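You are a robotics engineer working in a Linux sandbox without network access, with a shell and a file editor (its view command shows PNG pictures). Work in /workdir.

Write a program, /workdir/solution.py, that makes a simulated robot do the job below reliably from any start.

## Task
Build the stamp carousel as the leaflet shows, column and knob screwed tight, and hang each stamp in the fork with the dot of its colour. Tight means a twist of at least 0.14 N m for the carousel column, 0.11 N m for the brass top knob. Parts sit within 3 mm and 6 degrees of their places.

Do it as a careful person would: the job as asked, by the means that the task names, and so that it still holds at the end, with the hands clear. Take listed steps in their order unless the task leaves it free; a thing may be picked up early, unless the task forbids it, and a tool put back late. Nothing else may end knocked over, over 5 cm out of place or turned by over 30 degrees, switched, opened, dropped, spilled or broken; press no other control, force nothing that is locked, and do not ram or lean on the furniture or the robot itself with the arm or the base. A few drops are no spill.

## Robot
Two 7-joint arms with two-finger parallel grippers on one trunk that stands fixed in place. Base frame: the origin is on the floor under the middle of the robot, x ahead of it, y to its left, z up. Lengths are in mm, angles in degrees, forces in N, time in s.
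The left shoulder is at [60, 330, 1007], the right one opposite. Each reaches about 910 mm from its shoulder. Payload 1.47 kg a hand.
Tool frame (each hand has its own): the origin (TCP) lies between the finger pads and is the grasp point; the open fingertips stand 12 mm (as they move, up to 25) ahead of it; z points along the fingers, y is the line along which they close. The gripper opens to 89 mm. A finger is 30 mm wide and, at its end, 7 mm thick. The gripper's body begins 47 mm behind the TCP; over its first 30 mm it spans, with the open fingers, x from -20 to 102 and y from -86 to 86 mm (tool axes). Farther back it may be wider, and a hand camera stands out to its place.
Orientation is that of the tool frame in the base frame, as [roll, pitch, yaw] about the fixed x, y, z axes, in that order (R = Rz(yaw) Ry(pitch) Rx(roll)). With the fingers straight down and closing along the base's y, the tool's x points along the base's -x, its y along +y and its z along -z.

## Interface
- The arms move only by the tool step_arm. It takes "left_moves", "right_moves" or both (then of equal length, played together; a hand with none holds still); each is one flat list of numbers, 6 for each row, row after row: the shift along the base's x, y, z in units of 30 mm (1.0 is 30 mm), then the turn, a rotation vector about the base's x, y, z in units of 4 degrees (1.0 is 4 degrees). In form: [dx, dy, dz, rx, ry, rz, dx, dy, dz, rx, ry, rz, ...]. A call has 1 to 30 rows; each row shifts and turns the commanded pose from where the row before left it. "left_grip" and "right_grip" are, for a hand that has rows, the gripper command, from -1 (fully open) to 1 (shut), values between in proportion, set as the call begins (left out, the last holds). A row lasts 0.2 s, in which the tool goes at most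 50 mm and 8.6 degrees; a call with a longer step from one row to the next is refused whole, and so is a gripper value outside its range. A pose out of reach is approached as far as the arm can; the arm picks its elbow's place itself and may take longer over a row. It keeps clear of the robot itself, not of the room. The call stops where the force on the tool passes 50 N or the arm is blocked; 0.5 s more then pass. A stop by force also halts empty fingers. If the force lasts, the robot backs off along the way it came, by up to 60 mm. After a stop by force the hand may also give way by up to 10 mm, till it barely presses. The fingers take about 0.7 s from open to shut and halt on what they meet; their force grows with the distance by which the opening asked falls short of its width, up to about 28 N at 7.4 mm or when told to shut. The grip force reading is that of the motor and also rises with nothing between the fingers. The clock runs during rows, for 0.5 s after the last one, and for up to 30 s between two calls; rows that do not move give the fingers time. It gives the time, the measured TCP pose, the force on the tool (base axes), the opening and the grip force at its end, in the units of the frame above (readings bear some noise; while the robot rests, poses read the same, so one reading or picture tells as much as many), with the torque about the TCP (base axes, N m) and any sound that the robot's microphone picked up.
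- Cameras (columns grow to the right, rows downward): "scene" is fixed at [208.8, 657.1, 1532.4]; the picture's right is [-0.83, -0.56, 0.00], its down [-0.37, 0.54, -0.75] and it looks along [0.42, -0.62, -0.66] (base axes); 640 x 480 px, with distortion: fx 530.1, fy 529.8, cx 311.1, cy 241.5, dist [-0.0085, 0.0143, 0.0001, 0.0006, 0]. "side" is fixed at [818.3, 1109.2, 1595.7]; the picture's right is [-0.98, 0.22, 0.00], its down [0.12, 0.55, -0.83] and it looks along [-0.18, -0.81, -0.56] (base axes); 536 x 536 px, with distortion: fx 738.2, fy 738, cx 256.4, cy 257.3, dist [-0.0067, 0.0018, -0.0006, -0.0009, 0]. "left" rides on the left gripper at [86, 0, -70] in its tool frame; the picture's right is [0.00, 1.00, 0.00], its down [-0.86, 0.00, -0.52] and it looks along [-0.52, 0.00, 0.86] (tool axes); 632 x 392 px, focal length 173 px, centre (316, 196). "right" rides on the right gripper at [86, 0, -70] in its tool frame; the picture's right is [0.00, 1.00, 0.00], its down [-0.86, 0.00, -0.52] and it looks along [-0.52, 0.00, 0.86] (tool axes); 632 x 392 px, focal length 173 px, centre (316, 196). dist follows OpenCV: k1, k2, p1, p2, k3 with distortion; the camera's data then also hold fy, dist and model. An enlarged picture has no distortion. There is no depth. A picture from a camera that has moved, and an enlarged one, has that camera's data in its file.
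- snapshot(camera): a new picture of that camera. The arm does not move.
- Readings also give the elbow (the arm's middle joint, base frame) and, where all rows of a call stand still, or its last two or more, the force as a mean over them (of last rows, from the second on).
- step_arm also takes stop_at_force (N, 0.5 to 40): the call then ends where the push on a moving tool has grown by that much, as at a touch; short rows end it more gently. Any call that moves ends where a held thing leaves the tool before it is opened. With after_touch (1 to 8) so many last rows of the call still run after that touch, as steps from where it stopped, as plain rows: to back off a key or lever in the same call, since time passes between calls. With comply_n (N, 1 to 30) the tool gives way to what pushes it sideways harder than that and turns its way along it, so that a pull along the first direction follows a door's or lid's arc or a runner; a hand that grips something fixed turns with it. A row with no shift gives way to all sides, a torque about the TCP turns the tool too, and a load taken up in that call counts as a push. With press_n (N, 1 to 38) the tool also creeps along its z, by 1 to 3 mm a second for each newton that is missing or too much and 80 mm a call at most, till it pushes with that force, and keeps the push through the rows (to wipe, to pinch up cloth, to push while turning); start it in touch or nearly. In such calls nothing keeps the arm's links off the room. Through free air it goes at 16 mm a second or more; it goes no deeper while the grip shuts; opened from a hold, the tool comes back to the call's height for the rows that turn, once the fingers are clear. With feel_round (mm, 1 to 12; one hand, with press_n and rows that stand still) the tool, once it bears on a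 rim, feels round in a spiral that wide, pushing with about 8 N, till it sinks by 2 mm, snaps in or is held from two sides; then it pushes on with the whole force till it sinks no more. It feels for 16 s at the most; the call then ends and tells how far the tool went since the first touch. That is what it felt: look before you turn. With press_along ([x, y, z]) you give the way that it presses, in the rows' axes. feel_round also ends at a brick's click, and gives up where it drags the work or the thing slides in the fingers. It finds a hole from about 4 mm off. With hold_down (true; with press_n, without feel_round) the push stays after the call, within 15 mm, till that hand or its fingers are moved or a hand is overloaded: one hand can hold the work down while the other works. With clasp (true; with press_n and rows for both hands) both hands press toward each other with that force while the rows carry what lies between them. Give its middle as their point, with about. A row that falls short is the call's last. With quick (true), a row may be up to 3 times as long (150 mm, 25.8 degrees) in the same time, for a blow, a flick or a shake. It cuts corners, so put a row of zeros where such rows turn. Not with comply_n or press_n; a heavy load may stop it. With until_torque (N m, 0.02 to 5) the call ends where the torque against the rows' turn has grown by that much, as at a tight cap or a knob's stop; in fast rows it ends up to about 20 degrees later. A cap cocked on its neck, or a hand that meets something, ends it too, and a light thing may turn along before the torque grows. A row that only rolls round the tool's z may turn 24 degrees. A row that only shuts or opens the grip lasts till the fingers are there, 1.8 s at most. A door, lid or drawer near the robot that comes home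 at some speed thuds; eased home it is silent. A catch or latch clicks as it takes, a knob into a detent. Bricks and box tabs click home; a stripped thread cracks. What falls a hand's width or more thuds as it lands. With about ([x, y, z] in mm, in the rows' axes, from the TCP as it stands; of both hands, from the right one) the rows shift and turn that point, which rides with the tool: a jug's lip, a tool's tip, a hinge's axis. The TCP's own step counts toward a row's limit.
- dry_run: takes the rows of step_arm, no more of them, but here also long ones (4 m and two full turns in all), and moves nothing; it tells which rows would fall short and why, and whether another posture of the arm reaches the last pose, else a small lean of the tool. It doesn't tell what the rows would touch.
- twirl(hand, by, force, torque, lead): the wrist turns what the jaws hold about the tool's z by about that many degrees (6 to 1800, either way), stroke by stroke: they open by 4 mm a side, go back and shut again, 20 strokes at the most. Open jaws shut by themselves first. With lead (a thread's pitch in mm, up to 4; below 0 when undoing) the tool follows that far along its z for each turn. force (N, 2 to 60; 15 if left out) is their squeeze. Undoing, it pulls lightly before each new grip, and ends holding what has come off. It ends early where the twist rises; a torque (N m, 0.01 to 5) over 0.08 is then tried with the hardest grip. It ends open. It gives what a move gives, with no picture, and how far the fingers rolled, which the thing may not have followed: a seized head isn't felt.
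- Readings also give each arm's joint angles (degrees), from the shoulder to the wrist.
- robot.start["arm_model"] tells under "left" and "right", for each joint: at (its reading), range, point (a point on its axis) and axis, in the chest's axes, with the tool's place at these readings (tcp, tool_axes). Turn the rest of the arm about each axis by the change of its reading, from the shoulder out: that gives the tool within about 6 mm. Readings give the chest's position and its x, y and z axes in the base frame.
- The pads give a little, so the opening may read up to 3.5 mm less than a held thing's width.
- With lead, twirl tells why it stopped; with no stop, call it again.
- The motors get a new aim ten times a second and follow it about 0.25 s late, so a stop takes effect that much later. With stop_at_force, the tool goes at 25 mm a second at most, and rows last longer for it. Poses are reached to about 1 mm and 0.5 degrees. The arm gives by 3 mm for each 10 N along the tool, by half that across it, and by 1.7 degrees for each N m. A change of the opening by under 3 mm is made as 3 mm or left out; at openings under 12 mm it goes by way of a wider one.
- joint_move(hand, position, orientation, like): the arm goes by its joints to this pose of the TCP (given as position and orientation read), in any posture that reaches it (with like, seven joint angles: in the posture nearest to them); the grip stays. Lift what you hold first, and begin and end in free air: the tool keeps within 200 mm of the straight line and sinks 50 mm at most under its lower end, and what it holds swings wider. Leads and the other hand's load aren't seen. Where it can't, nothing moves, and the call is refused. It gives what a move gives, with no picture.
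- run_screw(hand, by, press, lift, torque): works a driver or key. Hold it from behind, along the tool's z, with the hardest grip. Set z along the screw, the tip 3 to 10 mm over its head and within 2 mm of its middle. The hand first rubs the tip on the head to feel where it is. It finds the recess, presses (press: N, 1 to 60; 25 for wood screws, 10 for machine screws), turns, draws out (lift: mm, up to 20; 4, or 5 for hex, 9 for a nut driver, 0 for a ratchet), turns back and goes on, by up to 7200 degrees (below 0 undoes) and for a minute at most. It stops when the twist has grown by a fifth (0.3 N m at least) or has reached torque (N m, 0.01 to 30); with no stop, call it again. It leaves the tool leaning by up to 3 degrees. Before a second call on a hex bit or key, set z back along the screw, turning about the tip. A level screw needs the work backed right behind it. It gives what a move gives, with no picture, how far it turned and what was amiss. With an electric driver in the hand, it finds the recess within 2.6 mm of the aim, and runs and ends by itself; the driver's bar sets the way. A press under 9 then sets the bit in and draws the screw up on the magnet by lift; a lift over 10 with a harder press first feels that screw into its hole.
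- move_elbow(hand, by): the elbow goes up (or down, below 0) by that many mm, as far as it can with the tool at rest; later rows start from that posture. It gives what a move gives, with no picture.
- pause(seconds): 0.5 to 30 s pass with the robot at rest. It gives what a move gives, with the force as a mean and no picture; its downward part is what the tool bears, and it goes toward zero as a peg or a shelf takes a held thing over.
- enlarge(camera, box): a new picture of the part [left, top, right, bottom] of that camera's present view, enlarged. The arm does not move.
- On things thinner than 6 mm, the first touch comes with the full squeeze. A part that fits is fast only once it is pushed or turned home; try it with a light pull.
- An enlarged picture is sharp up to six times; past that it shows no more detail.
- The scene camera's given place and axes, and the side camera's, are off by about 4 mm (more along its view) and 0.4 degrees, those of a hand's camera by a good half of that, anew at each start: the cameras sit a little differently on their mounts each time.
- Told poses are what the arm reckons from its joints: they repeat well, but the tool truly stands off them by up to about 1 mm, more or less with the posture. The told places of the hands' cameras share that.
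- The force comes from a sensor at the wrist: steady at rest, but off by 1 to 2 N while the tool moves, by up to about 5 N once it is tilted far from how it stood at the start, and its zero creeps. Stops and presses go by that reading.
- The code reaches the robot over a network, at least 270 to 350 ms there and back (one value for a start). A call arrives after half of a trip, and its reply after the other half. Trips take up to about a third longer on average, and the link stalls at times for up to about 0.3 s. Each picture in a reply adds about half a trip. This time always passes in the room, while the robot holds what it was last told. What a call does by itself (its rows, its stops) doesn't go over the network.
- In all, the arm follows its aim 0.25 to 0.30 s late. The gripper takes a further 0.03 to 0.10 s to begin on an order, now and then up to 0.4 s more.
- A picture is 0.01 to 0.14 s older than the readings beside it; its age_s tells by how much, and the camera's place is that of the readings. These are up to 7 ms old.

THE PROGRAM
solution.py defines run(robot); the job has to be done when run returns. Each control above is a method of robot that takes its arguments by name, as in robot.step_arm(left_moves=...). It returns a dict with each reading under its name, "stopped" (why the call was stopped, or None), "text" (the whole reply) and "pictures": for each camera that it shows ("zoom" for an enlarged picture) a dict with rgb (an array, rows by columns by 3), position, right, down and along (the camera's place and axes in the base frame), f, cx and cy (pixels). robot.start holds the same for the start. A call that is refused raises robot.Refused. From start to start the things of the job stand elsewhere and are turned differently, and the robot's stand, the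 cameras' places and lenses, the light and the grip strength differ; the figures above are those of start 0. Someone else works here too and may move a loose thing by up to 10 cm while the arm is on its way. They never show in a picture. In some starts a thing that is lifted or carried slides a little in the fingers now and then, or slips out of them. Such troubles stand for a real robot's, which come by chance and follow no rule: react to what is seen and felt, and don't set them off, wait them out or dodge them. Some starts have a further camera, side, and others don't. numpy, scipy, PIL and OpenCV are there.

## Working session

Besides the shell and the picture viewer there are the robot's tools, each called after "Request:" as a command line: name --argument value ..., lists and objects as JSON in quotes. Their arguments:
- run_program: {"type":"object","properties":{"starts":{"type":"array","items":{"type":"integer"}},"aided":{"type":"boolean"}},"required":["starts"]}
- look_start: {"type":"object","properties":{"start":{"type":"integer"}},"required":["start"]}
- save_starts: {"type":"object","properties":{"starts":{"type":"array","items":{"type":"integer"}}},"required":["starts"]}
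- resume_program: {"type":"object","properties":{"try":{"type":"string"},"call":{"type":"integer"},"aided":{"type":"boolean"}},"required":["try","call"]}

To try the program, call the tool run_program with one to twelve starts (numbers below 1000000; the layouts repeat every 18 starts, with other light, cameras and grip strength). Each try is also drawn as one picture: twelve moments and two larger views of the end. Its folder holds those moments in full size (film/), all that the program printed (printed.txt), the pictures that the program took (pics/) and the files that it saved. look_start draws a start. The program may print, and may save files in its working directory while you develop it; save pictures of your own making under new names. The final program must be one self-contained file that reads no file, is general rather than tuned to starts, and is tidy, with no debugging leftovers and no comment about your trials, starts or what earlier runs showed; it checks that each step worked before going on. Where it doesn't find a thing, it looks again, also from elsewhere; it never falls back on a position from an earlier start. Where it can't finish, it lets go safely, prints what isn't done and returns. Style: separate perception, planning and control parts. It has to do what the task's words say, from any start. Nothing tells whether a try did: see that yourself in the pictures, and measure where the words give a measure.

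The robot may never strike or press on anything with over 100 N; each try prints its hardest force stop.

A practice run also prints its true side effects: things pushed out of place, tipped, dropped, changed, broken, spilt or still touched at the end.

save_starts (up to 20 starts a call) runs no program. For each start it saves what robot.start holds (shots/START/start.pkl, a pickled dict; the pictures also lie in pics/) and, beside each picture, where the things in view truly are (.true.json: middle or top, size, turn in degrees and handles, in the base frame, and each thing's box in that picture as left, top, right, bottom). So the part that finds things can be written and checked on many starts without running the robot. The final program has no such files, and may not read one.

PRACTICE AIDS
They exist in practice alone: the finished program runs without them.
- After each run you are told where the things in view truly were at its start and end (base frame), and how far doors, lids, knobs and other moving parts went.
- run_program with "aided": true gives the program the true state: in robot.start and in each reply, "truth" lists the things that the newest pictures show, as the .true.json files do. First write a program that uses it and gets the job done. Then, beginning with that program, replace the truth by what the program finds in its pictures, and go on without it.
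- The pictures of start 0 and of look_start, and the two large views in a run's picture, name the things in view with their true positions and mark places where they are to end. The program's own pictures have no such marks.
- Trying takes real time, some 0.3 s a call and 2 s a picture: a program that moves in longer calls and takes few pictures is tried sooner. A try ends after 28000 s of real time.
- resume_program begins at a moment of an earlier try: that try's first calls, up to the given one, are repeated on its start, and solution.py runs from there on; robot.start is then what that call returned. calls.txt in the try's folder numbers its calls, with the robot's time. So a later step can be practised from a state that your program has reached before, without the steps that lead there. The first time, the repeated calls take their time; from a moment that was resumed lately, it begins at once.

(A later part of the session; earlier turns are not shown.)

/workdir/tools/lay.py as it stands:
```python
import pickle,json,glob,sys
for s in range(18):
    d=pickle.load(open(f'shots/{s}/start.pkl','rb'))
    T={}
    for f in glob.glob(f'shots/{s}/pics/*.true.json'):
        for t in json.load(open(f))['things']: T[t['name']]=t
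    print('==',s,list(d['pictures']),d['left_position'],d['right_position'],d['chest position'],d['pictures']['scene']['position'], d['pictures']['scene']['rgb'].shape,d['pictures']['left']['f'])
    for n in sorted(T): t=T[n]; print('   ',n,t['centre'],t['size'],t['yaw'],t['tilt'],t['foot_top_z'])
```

View /workdir/view/a.png

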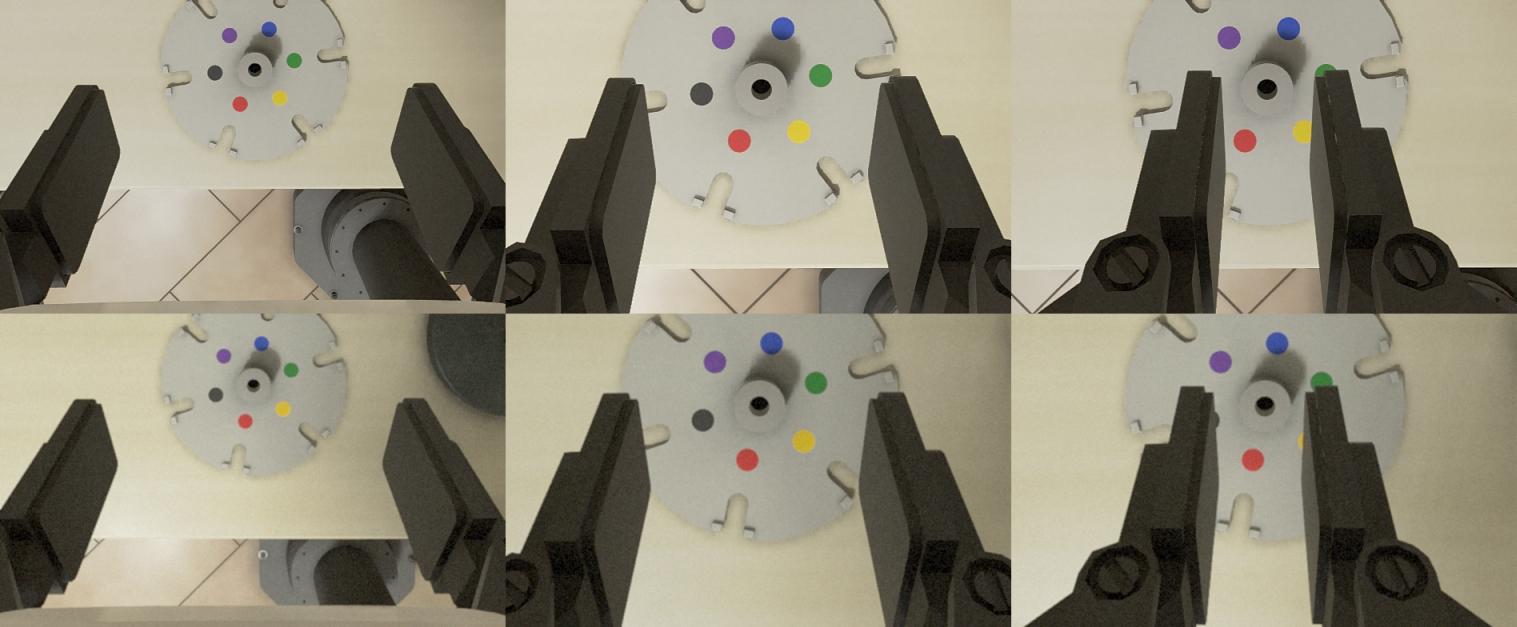

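```bash
cd /workdir; ls; ls dev tools runs
```

```text
dev
pics
runs
shots
solution.py
start0
tools
view
dev:
base0.py
c1.py
cal.pkl
e1.py
e2.py
e3.py
e4.py
eng0.py
m1.py

runs:
002_start0
003_start0
004_start0
005_start1
006_start1
007_start1
008_start1
009_start1
010_start18
010_start20
010_start21
010_start22
010_start23
010_start24
010_start27
010_start28
010_start31
010_start32
010_start33
010_start34

tools:
lay.py
v.py
```

```bash
cd /workdir; cat dev/base0.py; cat dev/eng0.py; cat tools/v.py; python3 tools/lay.py
```

```text
import numpy as np, time, pickle, os, cv2
from scipy.spatial.transform import Rotation as Rot
def RPY(o): return Rot.from_euler('xyz',o,degrees=True).as_matrix()
def down(az,tilt=0):
    """tool x toward azimuth az; fingers lean toward tool x by tilt"""
    return Rot.from_euler('z',az,degrees=True).as_matrix()@Rot.from_euler('y',-tilt,degrees=True).as_matrix()@np.diag([1.,-1,-1])
class B:
    def __init__(s,robot): s.r=robot; s.last=dict(robot.start); s.n=0
    def call(s,name,**k):
        r=getattr(s.r,name)(**k); s.last.update(r); s.rep=r; return r
    def pose(s,h): return np.array(s.last[h+'_position']),RPY(s.last[h+'_orientation'])
    def rows(s,h,p,R,v=40,w=7,via=None):
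        p0,R0=s.pose(h); R=R0 if R is None else R
        d=np.array(p)-p0; rv=Rot.from_matrix(R@R0.T).as_rotvec(degrees=True)
        n=int(max(1,np.ceil(np.linalg.norm(d)/v),np.ceil(np.linalg.norm(rv)/w)))
        return [list(d/n/30)+list(rv/n/4)]*n
    def rel(s,h,p,R):
        sh=np.array([60,330 if h=='left' else -330]); d=np.array(p[:2])-sh
        az=np.degrees(np.arctan2(R[0,1],-R[1,1])); 
        return (az-np.degrees(np.arctan2(d[1],d[0]))+180)%360-180+np.degrees(np.arctan2(d[1],d[0]))
    def mv(s,h,p,az,tilt=0,v=40,w=7,grip=None,**k):
        p0,R0=s.pose(h); a0=s.rel(h,p0,R0); a1=s.rel(h,p,down(az,tilt))
        t0=np.degrees(np.arcsin(R0[2,0])); d=np.array(p)-p0
        n=int(max(1,np.ceil(np.linalg.norm(d)/v),np.ceil(np.hypot(a1-a0,tilt-t0)/w)))
        rows=[];Rp=R0
        for i in range(1,n+1):
            Ri=down(a0+(a1-a0)*i/n,t0+(tilt-t0)*i/n); rows.append(list(d/n/30)+list(Rot.from_matrix(Ri@Rp.T).as_rotvec(degrees=True)/4)); Rp=Ri
        return s.play(h,rows+[[0]*6]*2,grip,**k)
    def go(s,h,p,R=None,v=40,w=7,grip=None,**k):
        return s.play(h,s.rows(h,p,R,v,w),grip,**k)
    def play(s,h,rows,grip=None,**k):
        for i in range(0,len(rows),30):
            a={h+'_moves':[float(x) for r in rows[i:i+30] for x in r]}
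            if grip is not None: a[h+'_grip']=grip
            r=s.call('step_arm',**a,**k)
            if r['stopped']: print('STOP',r['stopped'][:90]); break
        return r
    def grip(s,h,w):
        return s.call('step_arm',**{h+'_moves':[0.]*6,h+'_grip':float(np.clip(1-2*w/89,-1,1))})
    def rep1(s,h,tag=''):
        L=s.last; print(tag,L['time'],L[h+'_position'],L[h+'_orientation'],'F',L[h+'_force'],'T',L[h+'_wrist_torque'],'w',L[h+'_width'],L[h+'_finger_force'],'j7',L[h+'_joint angles'][6])
    def zoom(s,cam,P,rad,tag=None):
        c=s.cams[cam] if cam in('scene','side') else s.handcam(cam)
        d=np.array(P)-c['position']; z=d@c['along']; u=c['cx']+c['f']*(d@c['right'])/z; v=c['cy']+c['f']*(d@c['down'])/z; k=c['f']*rad/z
        H,W=s.r.start['pictures'][cam]['rgb'].shape[:2] if cam in s.r.start.get('pictures',{}) else {'left':(392,632),'right':(392,632),'scene':(480,640),'side':(536,536)}[cam]
        box=[int(max(0,u-k)),int(max(0,v-k)),int(min(W,u+k)),int(min(H,v+k))]
        r=s.call('enlarge',camera=cam,box=box); p=r['pictures']['zoom']
        if tag: s.save(tag,p)
        return p
    def save(s,tag,p):
        pickle.dump(dict(pic=p,state={k:v for k,v in s.last.items() if k not in('pictures','arm_model')}),open(tag+'.pkl','wb'))
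    def handcam(s,h):
        p,R=s.pose(h)
        return dict(position=p+R@[86,0,-70],right=R@[0,1,0],down=R@[-.856,0,-.517],along=R@[-.517,0,.856],f=173.3,cx=316,cy=196)
    def extra(s):
        print('   ',{k:v for k,v in s.rep.items() if not (k.startswith(('left_','right_','chest')) or 'allow a turn' in k or k in('text','pictures','truth','time'))})
    def truth(s,n,fresh=True):
        if fresh: s.call('snapshot',camera='side')
        for t in s.last['truth']:
            if n in t['name']: return t
import numpy as np, cv2, pickle, json
from scipy.spatial.transform import Rotation as Rot
class View:
    def __init__(s,p):
        s.rgb=p['rgb']; s.o=np.array(p['position'],float)
        R=np.array([p['right'],p['down'],p['along']],float); u,_,v=np.linalg.svd(R); s.R=u@v
        s.f,s.cx,s.cy=p['f'],p['cx'],p['cy']
    def project(s,P):
        c=(P-s.o)@s.R.T
        return c[...,:2]/c[...,2:]*s.f+[s.cx-OFF,s.cy-OFF]
OFF=0.5
def loadpng(f):
    p=json.load(open(f[:-4]+'.json')); p['rgb']=cv2.imread(f)[:,:,::-1].copy(); return p
A=np.linspace(0,2*np.pi,48,endpoint=False)
def lathe(prof): return np.concatenate([np.c_[r*np.cos(A),r*np.sin(A),np.full(len(A),z)] for r,z in prof])
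def box(x0,x1,y0,y1,z0,z1): return np.array([[x,y,z] for x in(x0,x1) for y in(y0,y1) for z in(z0,z1)],float)
def inside(poly,pts,margin):
    e=np.roll(poly,-1,0)-poly; n=np.c_[e[:,1],-e[:,0]]; n/=np.linalg.norm(n,axis=1,keepdims=True)+1e-12
    return (pts@n.T-(poly*n).sum(1)).max(1)<margin
def outline(view,pieces,step=4,loose=()):
    uv=[view.project(p) for p in pieces]; idx=[cv2.convexHull(u.astype(np.float32),returnPoints=False).ravel() for u in uv]
    out=[];base=0
    for k,(u,i) in enumerate(zip(uv,idx)):
        j=np.roll(i,-1); e=u[j]-u[i]; L=np.linalg.norm(e,axis=1); c=np.r_[0,np.cumsum(L)]
        s=np.arange(step/2,c[-1],step); m=np.searchsorted(c,s)-1; t=(s-c[m])/L[m]
        p=u[i[m]]+e[m]*t[:,None]; n=np.c_[e[m,1],-e[m,0]]/L[m,None]
        H,W=view.rgb.shape[:2]
        ok=(p[:,0]>3)&(p[:,0]<W-4)&(p[:,1]>3)&(p[:,1]<H-4)
        if k not in loose:
          for q in range(len(pieces)):
            if q!=k and q not in loose: ok&=~inside(uv[q][idx[q]],p,1.0)
        out.append(np.c_[i[m]+base,j[m]+base,t,p,n][ok]); base+=len(u)
    return np.concatenate(out)
def edges(img,p,n,rng,polar):
    s=np.arange(-rng-2,rng+2.01,0.5); t=np.c_[-n[:,1],n[:,0]]
    prof=0
    for a in(-1.5,0,1.5):
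        q=(p[:,None]+s[None,:,None]*n[:,None]+a*t[:,None]).astype(np.float32)
        prof=prof+cv2.remap(img,q[...,0],q[...,1],cv2.INTER_LINEAR,borderMode=cv2.BORDER_REPLICATE).reshape(len(p),len(s),-1)/3
    g=prof[:,:-4]-prof[:,4:]; g=g[...,0] if polar else np.linalg.norm(g,axis=2); s=s[2:-2]
    k=np.clip(np.argmax(g[:,1:-1]*np.exp(-.5*(s[1:-1]/rng)**2),1)+1,1,len(s)-2); r=np.arange(len(p))
    a,b,c=g[r,k-1],g[r,k],g[r,k+1]
    return s[k]+0.5*np.clip(0.5*(a-c)/np.minimum(a-2*b+c,-1e-6),-1,1),np.maximum(b,0)
def fit(model,x0,views,imgs,prior,rngs=(20,12,8,5,3,3,2,2),polar=False,loose=()):
    """model(x,k)-> (view,pieces)"""
    x=np.array(x0,float); x0=x.copy()
    for rng in rngs:
        Js=[];rs=[];ws=[]
        for k in range(len(views)):
            v,pc=model(x,k); o=outline(v,pc,loose=loose); i,j,t=o[:,0].astype(int),o[:,1].astype(int),o[:,2:3]
            d,st=edges(imgs[k],o[:,3:5],o[:,5:7],rng,polar)
            def pr(xx):
                v,pc=model(xx,k); u=v.project(np.concatenate(pc)); return ((u[i]*(1-t)+u[j]*t)*o[:,5:7]).sum(1)
            p0=pr(x); J=np.array([(pr(x+1e-3*e)-p0)/1e-3 for e in np.eye(len(x))]).T
            Js.append(J);rs.append(d);ws.append(np.minimum(st/np.median(st),1.5))
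        J,r,w=np.concatenate(Js),np.concatenate(rs),np.concatenate(ws); dx=np.zeros(len(x))
        for _ in range(6):
            e=r-J@dx; ww=w/(1+(e/max(rng/3,.7))**2)
            Hh=J.T@(J*ww[:,None])+np.diag(1/np.array(prior)**2)
            dx=np.linalg.solve(Hh,J.T@(ww*r)-(x-x0)/np.array(prior)**2)
        x+=dx
    return x,np.median(abs(r-J@dx)),np.sqrt(np.diag(np.linalg.inv(Hh)))
def draw(v,pc,loose=(),gain=1.5):
    im=(255*(v.rgb[:,:,::-1]/255.)**(1/gain)).astype(np.uint8).copy()
    for p in outline(v,pc,6,loose)[:,3:5]: cv2.circle(im,(int(p[0]*16),int(p[1]*16)),12,(0,255,0),-1,cv2.LINE_AA,4)
    return im
def rz(a): return Rot.from_euler('z',a,degrees=True).as_matrix()
import pickle,sys,cv2,numpy as np
def load(f):
    if f.endswith('.pkl'):
        d=pickle.load(open(f,'rb')); return d['pic']['rgb'][:,:,::-1].copy()
    return cv2.imread(f)
def tile(ims,cols,out,scale=1,gain=1):
    H=max(i.shape[0] for i in ims);W=max(i.shape[1] for i in ims)
    rows=(len(ims)+cols-1)//cols; o=np.zeros((rows*H,cols*W,3),np.uint8)
    for k,i in enumerate(ims): o[k//cols*H:k//cols*H+i.shape[0],k%cols*W:k%cols*W+i.shape[1]]=i
    if gain!=1: o=(255*(o/255.)**(1/gain)).astype(np.uint8)
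    if scale!=1:o=cv2.resize(o,None,fx=scale,fy=scale,interpolation=cv2.INTER_AREA if scale<1 else cv2.INTER_CUBIC)
    cv2.imwrite(out,o)
if __name__=='__main__':
    out,cols,scale,gain=sys.argv[1:5]
    tile([load(f) for f in sys.argv[5:]],int(cols),out,float(scale),float(gain))
== 0 ['scene', 'right', 'left', 'side'] [374.7, 116.1, 1074.3] [429.4, -173.9, 1053.5] [0.1, 0.2, 1007.1] [ 208.8  657.1 1532.4] (480, 640, 3) 173.3
    black office stamp [790.0, -194.0, 837.0] [40.0, 24.0, 74.0] -102.0 0 [800.0, 874.0]
    blue office stamp [708.0, -124.0, 837.0] [40.0, 24.0, 74.0] -100.0 0 [800.0, 874.0]
    brass top knob [761.0, 393.0, 813.0] [28.0, 28.0, 27.0] 35.0 0 [800.0, 827.0]
    carousel column [729.0, 321.0, 869.0] [22.0, 22.0, 139.0] 5.0 0 [800.0, 939.0]
    carousel wheel [571.0, 346.0, 811.0] [150.0, 149.0, 21.0] -111.0 0 [800.0, 821.0]
    green office stamp [586.0, -257.0, 837.0] [40.0, 24.0, 74.0] 92.0 0 [800.0, 874.0]
    iron carousel foot [675.0, 92.0, 819.0] [128.0, 128.0, 38.0] 159.0 0 [800.0, 838.0]
    purple office stamp [733.0, -284.0, 837.0] [40.0, 24.0, 74.0] 148.0 0 [800.0, 874.0]
    red office stamp [589.0, -125.0, 837.0] [40.0, 24.0, 74.0] -68.0 0 [800.0, 874.0]
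    yellow office stamp [521.0, 45.0, 837.0] [40.0, 24.0, 74.0] 61.0 0 [800.0, 874.0]
== 1 ['scene', 'right', 'left', 'side'] [368.2, 133.9, 1135.8] [348.4, -178.3, 1129.5] [0.0, 0.0, 1007.1] [ 352.5 -393.3 1700.8] (480, 640, 3) 173.3
    black office stamp [475.0, -63.0, 837.0] [40.0, 24.0, 74.0] -99.0 0 [800.0, 874.0]
    blue office stamp [509.0, -265.0, 837.0] [40.0, 24.0, 74.0] -53.0 0 [800.0, 874.0]
    brass top knob [465.0, 159.0, 813.0] [28.0, 28.0, 27.0] -12.0 0 [800.0, 827.0]
    carousel column [700.0, 287.0, 869.0] [22.0, 22.0, 139.0] -37.0 0 [800.0, 939.0]
    carousel wheel [544.0, 399.0, 811.0] [150.0, 149.0, 21.0] 3.0 0 [800.0, 821.0]
    green office stamp [654.0, -170.0, 837.0] [40.0, 24.0, 74.0] 91.0 0 [800.0, 874.0]
    iron carousel foot [564.0, 144.0, 819.0] [128.0, 128.0, 38.0] 4.0 0 [800.0, 838.0]
    purple office stamp [565.0, -79.0, 837.0] [40.0, 24.0, 74.0] -97.0 0 [800.0, 874.0]
    red office stamp [717.0, -266.0, 837.0] [40.0, 24.0, 74.0] -61.0 0 [800.0, 874.0]
    yellow office stamp [586.0, -14.0, 837.0] [40.0, 24.0, 74.0] -32.0 0 [800.0, 874.0]
== 2 ['scene', 'right', 'left', 'side'] [421.9, 500.5, 1055.2] [399.0, -354.7, 1043.9] [0.1, 0.1, 1006.9] [ -18.5  864.2 2339.6] (480, 640, 3) 173.3
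    black office stamp [762.0, -408.0, 837.0] [40.0, 24.0, 74.0] 86.0 0 [800.0, 874.0]
    blue office stamp [556.0, -230.0, 837.0] [40.0, 24.0, 74.0] 102.0 0 [800.0, 874.0]
    brass top knob [695.0, 166.0, 813.0] [28.0, 28.0, 27.0] -161.0 0 [800.0, 827.0]
    carousel column [765.0, 55.0, 869.0] [22.0, 22.0, 139.0] -32.0 0 [800.0, 939.0]
    carousel wheel [645.0, 46.0, 811.0] [150.0, 149.0, 21.0] -97.0 0 [800.0, 821.0]
    green office stamp [728.0, -305.0, 837.0] [40.0, 24.0, 74.0] 15.0 0 [800.0, 874.0]
    iron carousel foot [675.0, -134.0, 819.0] [128.0, 128.0, 38.0] 20.0 0 [800.0, 838.0]
    purple office stamp [609.0, -394.0, 837.0] [40.0, 24.0, 74.0] -97.0 0 [800.0, 874.0]
    red office stamp [700.0, -414.0, 837.0] [40.0, 24.0, 74.0] 88.0 0 [800.0, 874.0]
    yellow office stamp [656.0, -276.0, 837.0] [40.0, 24.0, 74.0] 103.0 0 [800.0, 874.0]
== 3 ['scene', 'right', 'left', 'side'] [432.3, 165.4, 1066.2] [352.3, -603.5, 1087.1] [-0.1, -0.0, 1007.0] [ 789.5  537.  1587.2] (480, 640, 3) 173.3
    black office stamp [639.0, -119.0, 837.0] [40.0, 24.0, 74.0] -118.0 0 [800.0, 874.0]
    blue office stamp [740.0, -239.0, 837.0] [40.0, 24.0, 74.0] 115.0 0 [800.0, 874.0]
    brass top knob [579.0, 311.0, 813.0] [28.0, 28.0, 27.0] -70.0 0 [800.0, 827.0]
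    carousel column [675.0, 300.0, 869.0] [22.0, 22.0, 139.0] 31.0 0 [800.0, 939.0]
    carousel wheel [521.0, 196.0, 811.0] [150.0, 149.0, 21.0] -94.0 0 [800.0, 821.0]
    green office stamp [647.0, -271.0, 837.0] [40.0, 24.0, 74.0] -20.0 0 [800.0, 874.0]
    iron carousel foot [635.0, 9.0, 819.0] [128.0, 128.0, 38.0] -103.0 0 [800.0, 838.0]
    purple office stamp [469.0, 45.0, 837.0] [40.0, 24.0, 74.0] 125.0 0 [800.0, 874.0]
    red office stamp [501.0, -100.0, 837.0] [40.0, 24.0, 74.0] 30.0 0 [800.0, 874.0]
    yellow office stamp [552.0, -230.0, 837.0] [40.0, 24.0, 74.0] -14.0 0 [800.0, 874.0]
== 4 ['scene', 'right', 'left', 'side'] [387.1, 252.7, 1097.8] [370.8, -125.5, 1134.2] [-0.0, 0.0, 1006.9] [ 765.9 -546.3 1497.8] (480, 640, 3) 173.3
    black office stamp [393.0, 113.0, 837.0] [40.0, 24.0, 74.0] 106.0 0 [800.0, 874.0]
    blue office stamp [725.0, -192.0, 837.0] [40.0, 24.0, 74.0] -54.0 0 [800.0, 874.0]
    brass top knob [624.0, 286.0, 813.0] [28.0, 28.0, 27.0] -22.0 0 [800.0, 827.0]
    carousel column [729.0, 373.0, 869.0] [22.0, 22.0, 139.0] -27.0 0 [800.0, 939.0]
    carousel wheel [470.0, 353.0, 811.0] [150.0, 149.0, 21.0] -1.0 0 [800.0, 821.0]
    green office stamp [436.0, -83.0, 837.0] [40.0, 24.0, 74.0] -120.0 0 [800.0, 874.0]
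    iron carousel foot [518.0, 159.0, 819.0] [128.0, 128.0, 38.0] 121.0 0 [800.0, 838.0]
    purple office stamp [421.0, -213.0, 837.0] [40.0, 24.0, 74.0] 175.0 0 [800.0, 874.0]
    red office stamp [568.0, -129.0, 837.0] [40.0, 24.0, 74.0] 140.0 0 [800.0, 874.0]
    yellow office stamp [626.0, -33.0, 837.0] [40.0, 24.0, 74.0] -90.0 0 [800.0, 874.0]
== 5 ['scene', 'right', 'left', 'side'] [395.7, 549.9, 1148.3] [378.1, -266.3, 1095.1] [-0.1, -0.0, 1006.8] [ 119.2  538.  1714.5] (480, 640, 3) 173.3
    black office stamp [539.0, -313.0, 837.0] [40.0, 24.0, 74.0] 58.0 0 [800.0, 874.0]
    blue office stamp [468.0, 69.0, 837.0] [40.0, 24.0, 74.0] 102.0 0 [800.0, 874.0]
    brass top knob [801.0, 284.0, 813.0] [28.0, 28.0, 27.0] 83.0 0 [800.0, 827.0]
    carousel column [683.0, 173.0, 869.0] [22.0, 22.0, 139.0] -14.0 0 [800.0, 939.0]
    carousel wheel [578.0, 172.0, 811.0] [150.0, 149.0, 21.0] 89.0 0 [800.0, 821.0]
    green office stamp [632.0, -342.0, 837.0] [40.0, 24.0, 74.0] -3.0 0 [800.0, 874.0]
    iron carousel foot [621.0, -10.0, 819.0] [128.0, 128.0, 38.0] -95.0 0 [800.0, 838.0]
    purple office stamp [523.0, -245.0, 837.0] [40.0, 24.0, 74.0] 137.0 0 [800.0, 874.0]
    red office stamp [561.0, -188.0, 837.0] [40.0, 24.0, 74.0] 28.0 0 [800.0, 874.0]
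    yellow office stamp [652.0, -177.0, 837.0] [40.0, 24.0, 74.0] -145.0 0 [800.0, 874.0]
== 6 ['scene', 'right', 'left', 'side'] [427.5, 177.3, 1066.2] [339.2, -196.2, 1136.4] [-0.2, 0.1, 1007.0] [ 288.1 -588.9 1472.4] (480, 640, 3) 173.3
    black office stamp [528.0, -91.0, 837.0] [40.0, 24.0, 74.0] -120.0 0 [800.0, 874.0]
    blue office stamp [673.0, -262.0, 837.0] [40.0, 24.0, 74.0] -172.0 0 [800.0, 874.0]
    brass top knob [629.0, -96.0, 813.0] [28.0, 28.0, 27.0] -117.0 0 [800.0, 827.0]
    carousel column [734.0, 259.0, 869.0] [22.0, 22.0, 139.0] 4.0 0 [800.0, 939.0]
    carousel wheel [604.0, 302.0, 811.0] [150.0, 149.0, 21.0] 163.0 0 [800.0, 821.0]
    green office stamp [704.0, -167.0, 837.0] [40.0, 24.0, 74.0] -118.0 0 [800.0, 874.0]
    iron carousel foot [625.0, 26.0, 819.0] [128.0, 128.0, 38.0] -94.0 0 [800.0, 838.0]
    purple office stamp [604.0, -242.0, 837.0] [40.0, 24.0, 74.0] 117.0 0 [800.0, 874.0]
    red office stamp [605.0, -168.0, 837.0] [40.0, 24.0, 74.0] -104.0 0 [800.0, 874.0]
    yellow office stamp [584.0, 162.0, 837.0] [40.0, 24.0, 74.0] -176.0 0 [800.0, 874.0]
== 7 ['scene', 'right', 'left', 'side'] [402.0, 229.7, 1083.7] [373.6, -117.5, 1108.9] [-0.1, -0.1, 1007.1] [ 766.1 -296.8 1666.5] (480, 640, 3) 173.3
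    black office stamp [679.0, -76.0, 837.0] [40.0, 24.0, 74.0] -155.0 0 [800.0, 874.0]
    blue office stamp [503.0, 25.0, 837.0] [40.0, 24.0, 74.0] 75.0 0 [800.0, 874.0]
    brass top knob [627.0, -1.0, 813.0] [28.0, 28.0, 27.0] 131.0 0 [800.0, 827.0]
    carousel column [639.0, 351.0, 869.0] [22.0, 22.0, 139.0] -4.0 0 [800.0, 939.0]
    carousel wheel [482.0, 366.0, 811.0] [150.0, 149.0, 21.0] 135.0 0 [800.0, 821.0]
    green office stamp [496.0, -193.0, 837.0] [40.0, 24.0, 74.0] -129.0 0 [800.0, 874.0]
    iron carousel foot [504.0, 158.0, 819.0] [128.0, 128.0, 38.0] 178.0 0 [800.0, 838.0]
    purple office stamp [549.0, -119.0, 837.0] [40.0, 24.0, 74.0] 152.0 0 [800.0, 874.0]
    red office stamp [609.0, -173.0, 837.0] [40.0, 24.0, 74.0] -96.0 0 [800.0, 874.0]
    stamp carousel leaflet [770.0, 186.0, 933.0] [420.0, 193.0, 265.0] -89.0 0 [800.0, 1065.0]
    yellow office stamp [431.0, -73.0, 837.0] [40.0, 24.0, 74.0] -159.0 0 [800.0, 874.0]
== 8 ['scene', 'right', 'left', 'side'] [422.9, 187.8, 1077.7] [340.9, -192.6, 1125.9] [-0.1, -0.1, 1006.9] [ 535.5  716.9 1498.6] (480, 640, 3) 173.3
    black office stamp [564.0, -180.0, 837.0] [40.0, 24.0, 74.0] -38.0 0 [800.0, 874.0]
    blue office stamp [543.0, -33.0, 837.0] [40.0, 24.0, 74.0] 73.0 0 [800.0, 874.0]
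    brass top knob [714.0, 275.0, 813.0] [28.0, 28.0, 27.0] -41.0 0 [800.0, 827.0]
    carousel column [693.0, 168.0, 869.0] [22.0, 22.0, 139.0] 24.0 0 [800.0, 939.0]
    carousel wheel [569.0, 287.0, 811.0] [150.0, 149.0, 21.0] 85.0 0 [800.0, 821.0]
    green office stamp [577.0, -253.0, 837.0] [40.0, 24.0, 74.0] 170.0 0 [800.0, 874.0]
    iron carousel foot [524.0, 93.0, 819.0] [128.0, 128.0, 38.0] -77.0 0 [800.0, 838.0]
    purple office stamp [673.0, -90.0, 837.0] [40.0, 24.0, 74.0] -166.0 0 [800.0, 874.0]
    red office stamp [486.0, -77.0, 837.0] [40.0, 24.0, 74.0] 170.0 0 [800.0, 874.0]
    yellow office stamp [702.0, -259.0, 837.0] [40.0, 24.0, 74.0] -145.0 0 [800.0, 874.0]
== 9 ['scene', 'right', 'left', 'side'] [386.9, 58.7, 1086.9] [313.9, -234.4, 1147.3] [0.0, -0.0, 1007.0] [ 157.1 -724.  1497.7] (480, 640, 3) 173.3
    black office stamp [520.0, -393.0, 837.0] [40.0, 24.0, 74.0] -169.0 0 [800.0, 874.0]
    blue office stamp [639.0, -73.0, 837.0] [40.0, 24.0, 74.0] 178.0 0 [800.0, 874.0]
    brass top knob [740.0, 229.0, 813.0] [28.0, 28.0, 27.0] 106.0 0 [800.0, 827.0]
    carousel column [686.0, 193.0, 869.0] [22.0, 22.0, 139.0] 11.0 0 [800.0, 939.0]
    carousel wheel [547.0, 148.0, 811.0] [150.0, 149.0, 21.0] 121.0 0 [800.0, 821.0]
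    green office stamp [624.0, -272.0, 837.0] [40.0, 24.0, 74.0] -4.0 0 [800.0, 874.0]
    iron carousel foot [523.0, -110.0, 819.0] [128.0, 128.0, 38.0] -173.0 0 [800.0, 838.0]
    purple office stamp [494.0, -257.0, 837.0] [40.0, 24.0, 74.0] 130.0 0 [800.0, 874.0]
    red office stamp [571.0, -336.0, 837.0] [40.0, 24.0, 74.0] 77.0 0 [800.0, 874.0]
    yellow office stamp [684.0, -329.0, 837.0] [40.0, 24.0, 74.0] -120.0 0 [800.0, 874.0]
== 10 ['scene', 'right', 'left', 'side'] [376.9, 105.4, 1071.5] [390.4, -247.2, 1072.4] [0.0, 0.0, 1007.1] [ 708.5  390.5 1645.9] (480, 640, 3) 173.3
    black office stamp [485.0, -347.0, 837.0] [40.0, 24.0, 74.0] -173.0 0 [800.0, 874.0]
    blue office stamp [626.0, -161.0, 837.0] [40.0, 24.0, 74.0] 117.0 0 [800.0, 874.0]
    brass top knob [431.0, 150.0, 813.0] [28.0, 28.0, 27.0] 175.0 0 [800.0, 827.0]
    carousel column [683.0, 208.0, 869.0] [22.0, 22.0, 139.0] -4.0 0 [800.0, 939.0]
    carousel wheel [561.0, 170.0, 811.0] [150.0, 149.0, 21.0] -84.0 0 [800.0, 821.0]
    green office stamp [578.0, -224.0, 837.0] [40.0, 24.0, 74.0] 81.0 0 [800.0, 874.0]
    iron carousel foot [525.0, -22.0, 819.0] [128.0, 128.0, 38.0] -9.0 0 [800.0, 838.0]
    purple office stamp [544.0, -160.0, 837.0] [40.0, 24.0, 74.0] 2.0 0 [800.0, 874.0]
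    red office stamp [496.0, -234.0, 837.0] [40.0, 24.0, 74.0] -22.0 0 [800.0, 874.0]
    yellow office stamp [749.0, -276.0, 837.0] [40.0, 24.0, 74.0] -66.0 0 [800.0, 874.0]
== 11 ['scene', 'right', 'left', 'side'] [374.8, 113.7, 1107.9] [329.0, -625.9, 1060.9] [-0.0, -0.1, 1007.0] [ 392.   475.5 1665.8] (480, 640, 3) 173.3
    black office stamp [654.0, -347.0, 837.0] [40.0, 24.0, 74.0] -3.0 0 [800.0, 874.0]
    blue office stamp [480.0, -86.0, 837.0] [40.0, 24.0, 74.0] -90.0 0 [800.0, 874.0]
    brass top knob [680.0, 105.0, 813.0] [28.0, 28.0, 27.0] -24.0 0 [800.0, 827.0]
    carousel column [805.0, 199.0, 869.0] [22.0, 22.0, 139.0] 3.0 0 [800.0, 939.0]
    carousel wheel [548.0, 190.0, 811.0] [150.0, 149.0, 21.0] 8.0 0 [800.0, 821.0]
    green office stamp [527.0, -220.0, 837.0] [40.0, 24.0, 74.0] 71.0 0 [800.0, 874.0]
    iron carousel foot [587.0, 6.0, 819.0] [128.0, 128.0, 38.0] -1.0 0 [800.0, 838.0]
    purple office stamp [604.0, -97.0, 837.0] [40.0, 24.0, 74.0] 47.0 0 [800.0, 874.0]
    red office stamp [603.0, -205.0, 837.0] [40.0, 24.0, 74.0] -86.0 0 [800.0, 874.0]
    yellow office stamp [595.0, -365.0, 837.0] [40.0, 24.0, 74.0] 53.0 0 [800.0, 874.0]
== 12 ['scene', 'right', 'left', 'side'] [372.8, 118.8, 1101.9] [327.5, -216.0, 1126.8] [-0.1, -0.1, 1007.1] [ 130.2  653.9 1463.6] (480, 640, 3) 173.3
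    black office stamp [498.0, -162.0, 837.0] [40.0, 24.0, 74.0] -68.0 0 [800.0, 874.0]
    blue office stamp [648.0, -75.0, 837.0] [40.0, 24.0, 74.0] 93.0 0 [800.0, 874.0]
    brass top knob [663.0, 242.0, 813.0] [28.0, 28.0, 27.0] -155.0 0 [800.0, 827.0]
    carousel column [701.0, 349.0, 869.0] [22.0, 22.0, 139.0] -31.0 0 [800.0, 939.0]
    carousel wheel [510.0, 283.0, 811.0] [150.0, 149.0, 21.0] -143.0 0 [800.0, 821.0]
    green office stamp [503.0, -244.0, 837.0] [40.0, 24.0, 74.0] -156.0 0 [800.0, 874.0]
    iron carousel foot [537.0, -24.0, 819.0] [128.0, 128.0, 38.0] 79.0 0 [800.0, 838.0]
    purple office stamp [611.0, -147.0, 837.0] [40.0, 24.0, 74.0] 147.0 0 [800.0, 874.0]
    red office stamp [672.0, -211.0, 837.0] [40.0, 24.0, 74.0] 78.0 0 [800.0, 874.0]
    yellow office stamp [538.0, 122.0, 837.0] [40.0, 24.0, 74.0] -37.0 0 [800.0, 874.0]
== 13 ['scene', 'right', 'left', 'side'] [363.4, 145.6, 1148.7] [359.1, -155.3, 1146.2] [0.0, 0.1, 1006.9] [ 178.5  626.9 1510.6] (480, 640, 3) 173.3
    black office stamp [862.0, -207.0, 837.0] [40.0, 24.0, 74.0] 95.0 0 [800.0, 874.0]
    blue office stamp [520.0, -109.0, 837.0] [40.0, 24.0, 74.0] 48.0 0 [800.0, 874.0]
    brass top knob [748.0, 393.0, 813.0] [28.0, 28.0, 27.0] 144.0 0 [800.0, 827.0]
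    carousel column [695.0, 301.0, 869.0] [22.0, 22.0, 139.0] 9.0 0 [800.0, 939.0]
    carousel wheel [557.0, 358.0, 811.0] [150.0, 149.0, 21.0] -157.0 0 [800.0, 821.0]
    green office stamp [655.0, -165.0, 837.0] [40.0, 24.0, 74.0] -105.0 0 [800.0, 874.0]
    iron carousel foot [622.0, 132.0, 819.0] [128.0, 128.0, 38.0] 83.0 0 [800.0, 838.0]
    purple office stamp [596.0, -69.0, 837.0] [40.0, 24.0, 74.0] -172.0 0 [800.0, 874.0]
    red office stamp [642.0, -281.0, 837.0] [40.0, 24.0, 74.0] -118.0 0 [800.0, 874.0]
    yellow office stamp [676.0, -28.0, 837.0] [40.0, 24.0, 74.0] 90.0 0 [800.0, 874.0]
== 14 ['scene', 'right', 'left', 'side'] [388.5, 559.1, 1110.9] [437.7, -321.6, 1057.6] [-0.0, 0.1, 1006.9] [ 395.6 -592.4 1606.8] (480, 640, 3) 173.3
    black office stamp [684.0, -245.0, 837.0] [40.0, 24.0, 74.0] 80.0 0 [800.0, 874.0]
    blue office stamp [519.0, -164.0, 837.0] [40.0, 24.0, 74.0] -39.0 0 [800.0, 874.0]
    brass top knob [812.0, 247.0, 813.0] [28.0, 28.0, 27.0] -9.0 0 [800.0, 827.0]
    carousel column [736.0, 179.0, 869.0] [22.0, 22.0, 139.0] -29.0 0 [800.0, 939.0]
    carousel wheel [576.0, 217.0, 811.0] [150.0, 149.0, 21.0] -20.0 0 [800.0, 821.0]
    green office stamp [656.0, -320.0, 837.0] [40.0, 24.0, 74.0] 68.0 0 [800.0, 874.0]
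    iron carousel foot [623.0, -37.0, 819.0] [128.0, 128.0, 38.0] 50.0 0 [800.0, 838.0]
    purple office stamp [704.0, -167.0, 837.0] [40.0, 24.0, 74.0] 64.0 0 [800.0, 874.0]
    red office stamp [579.0, -173.0, 837.0] [40.0, 24.0, 74.0] -168.0 0 [800.0, 874.0]
    yellow office stamp [580.0, -275.0, 837.0] [40.0, 24.0, 74.0] -42.0 0 [800.0, 874.0]
== 15 ['scene', 'right', 'left', 'side'] [392.2, 554.1, 1072.0] [306.9, -645.5, 1136.4] [0.1, -0.0, 1006.9] [  37.6 -864.3 2084.9] (480, 640, 3) 173.3
    black office stamp [511.0, -245.0, 837.0] [40.0, 24.0, 74.0] 74.0 0 [800.0, 874.0]
    blue office stamp [688.0, -137.0, 837.0] [40.0, 24.0, 74.0] 114.0 0 [800.0, 874.0]
    brass top knob [735.0, 178.0, 813.0] [28.0, 28.0, 27.0] 115.0 0 [800.0, 827.0]
    carousel column [731.0, 237.0, 869.0] [22.0, 22.0, 139.0] -12.0 0 [800.0, 939.0]
    carousel wheel [600.0, 239.0, 811.0] [150.0, 149.0, 21.0] -102.0 0 [800.0, 821.0]
    green office stamp [797.0, -360.0, 837.0] [40.0, 24.0, 74.0] 129.0 0 [800.0, 874.0]
    iron carousel foot [636.0, 35.0, 819.0] [128.0, 128.0, 38.0] -118.0 0 [800.0, 838.0]
    purple office stamp [623.0, -296.0, 837.0] [40.0, 24.0, 74.0] -150.0 0 [800.0, 874.0]
    red office stamp [697.0, -302.0, 837.0] [40.0, 24.0, 74.0] 118.0 0 [800.0, 874.0]
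    yellow office stamp [612.0, -160.0, 837.0] [40.0, 24.0, 74.0] 122.0 0 [800.0, 874.0]
== 16 ['scene', 'right', 'left', 'side'] [477.8, 120.4, 1054.1] [311.3, -642.2, 1131.1] [0.0, -0.1, 1007.1] [ 188.4 -675.1 1766.5] (480, 640, 3) 173.3
    black office stamp [575.0, -365.0, 837.0] [40.0, 24.0, 74.0] -17.0 0 [800.0, 874.0]
    blue office stamp [693.0, -325.0, 837.0] [40.0, 24.0, 74.0] 100.0 0 [800.0, 874.0]
    brass top knob [489.0, -64.0, 813.0] [28.0, 28.0, 27.0] -94.0 0 [800.0, 827.0]
    carousel column [730.0, 196.0, 869.0] [22.0, 22.0, 139.0] -11.0 0 [800.0, 939.0]
    carousel wheel [554.0, 178.0, 811.0] [150.0, 149.0, 21.0] 53.0 0 [800.0, 821.0]
    green office stamp [599.0, 29.0, 837.0] [40.0, 24.0, 74.0] -132.0 0 [800.0, 874.0]
    iron carousel foot [632.0, -96.0, 819.0] [128.0, 128.0, 38.0] -90.0 0 [800.0, 838.0]
    purple office stamp [566.0, -251.0, 837.0] [40.0, 24.0, 74.0] 100.0 0 [800.0, 874.0]
    red office stamp [470.0, -305.0, 837.0] [40.0, 24.0, 74.0] -179.0 0 [800.0, 874.0]
    stamp carousel leaflet [820.0, -58.0, 933.0] [420.0, 193.0, 265.0] -93.0 0 [800.0, 1065.0]
    yellow office stamp [517.0, -123.0, 837.0] [40.0, 24.0, 74.0] -60.0 0 [800.0, 874.0]
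== 17 ['scene', 'right', 'left', 'side'] [357.5, 157.8, 1118.6] [420.0, -195.6, 1073.6] [0.0, 0.0, 1007.1] [ 857.9  724.  1522.3] (480, 640, 3) 173.3
    black office stamp [560.0, -49.0, 837.0] [40.0, 24.0, 74.0] -5.0 0 [800.0, 874.0]
    blue office stamp [543.0, 39.0, 837.0] [40.0, 24.0, 74.0] 62.0 0 [800.0, 874.0]
    brass top knob [690.0, -28.0, 813.0] [28.0, 28.0, 27.0] -148.0 0 [800.0, 827.0]
    carousel column [742.0, 352.0, 869.0] [22.0, 22.0, 139.0] -19.0 0 [800.0, 939.0]
    carousel wheel [595.0, 364.0, 811.0] [150.0, 149.0, 21.0] -50.0 0 [800.0, 821.0]
    green office stamp [633.0, -167.0, 837.0] [40.0, 24.0, 74.0] 99.0 0 [800.0, 874.0]
    iron carousel foot [660.0, 102.0, 819.0] [128.0, 128.0, 38.0] -95.0 0 [800.0, 838.0]
    purple office stamp [670.0, -254.0, 837.0] [40.0, 24.0, 74.0] 163.0 0 [800.0, 874.0]
    red office stamp [523.0, -99.0, 837.0] [40.0, 24.0, 74.0] -32.0 0 [800.0, 874.0]
    yellow office stamp [635.0, -80.0, 837.0] [40.0, 24.0, 74.0] -180.0 0 [800.0, 874.0]
```

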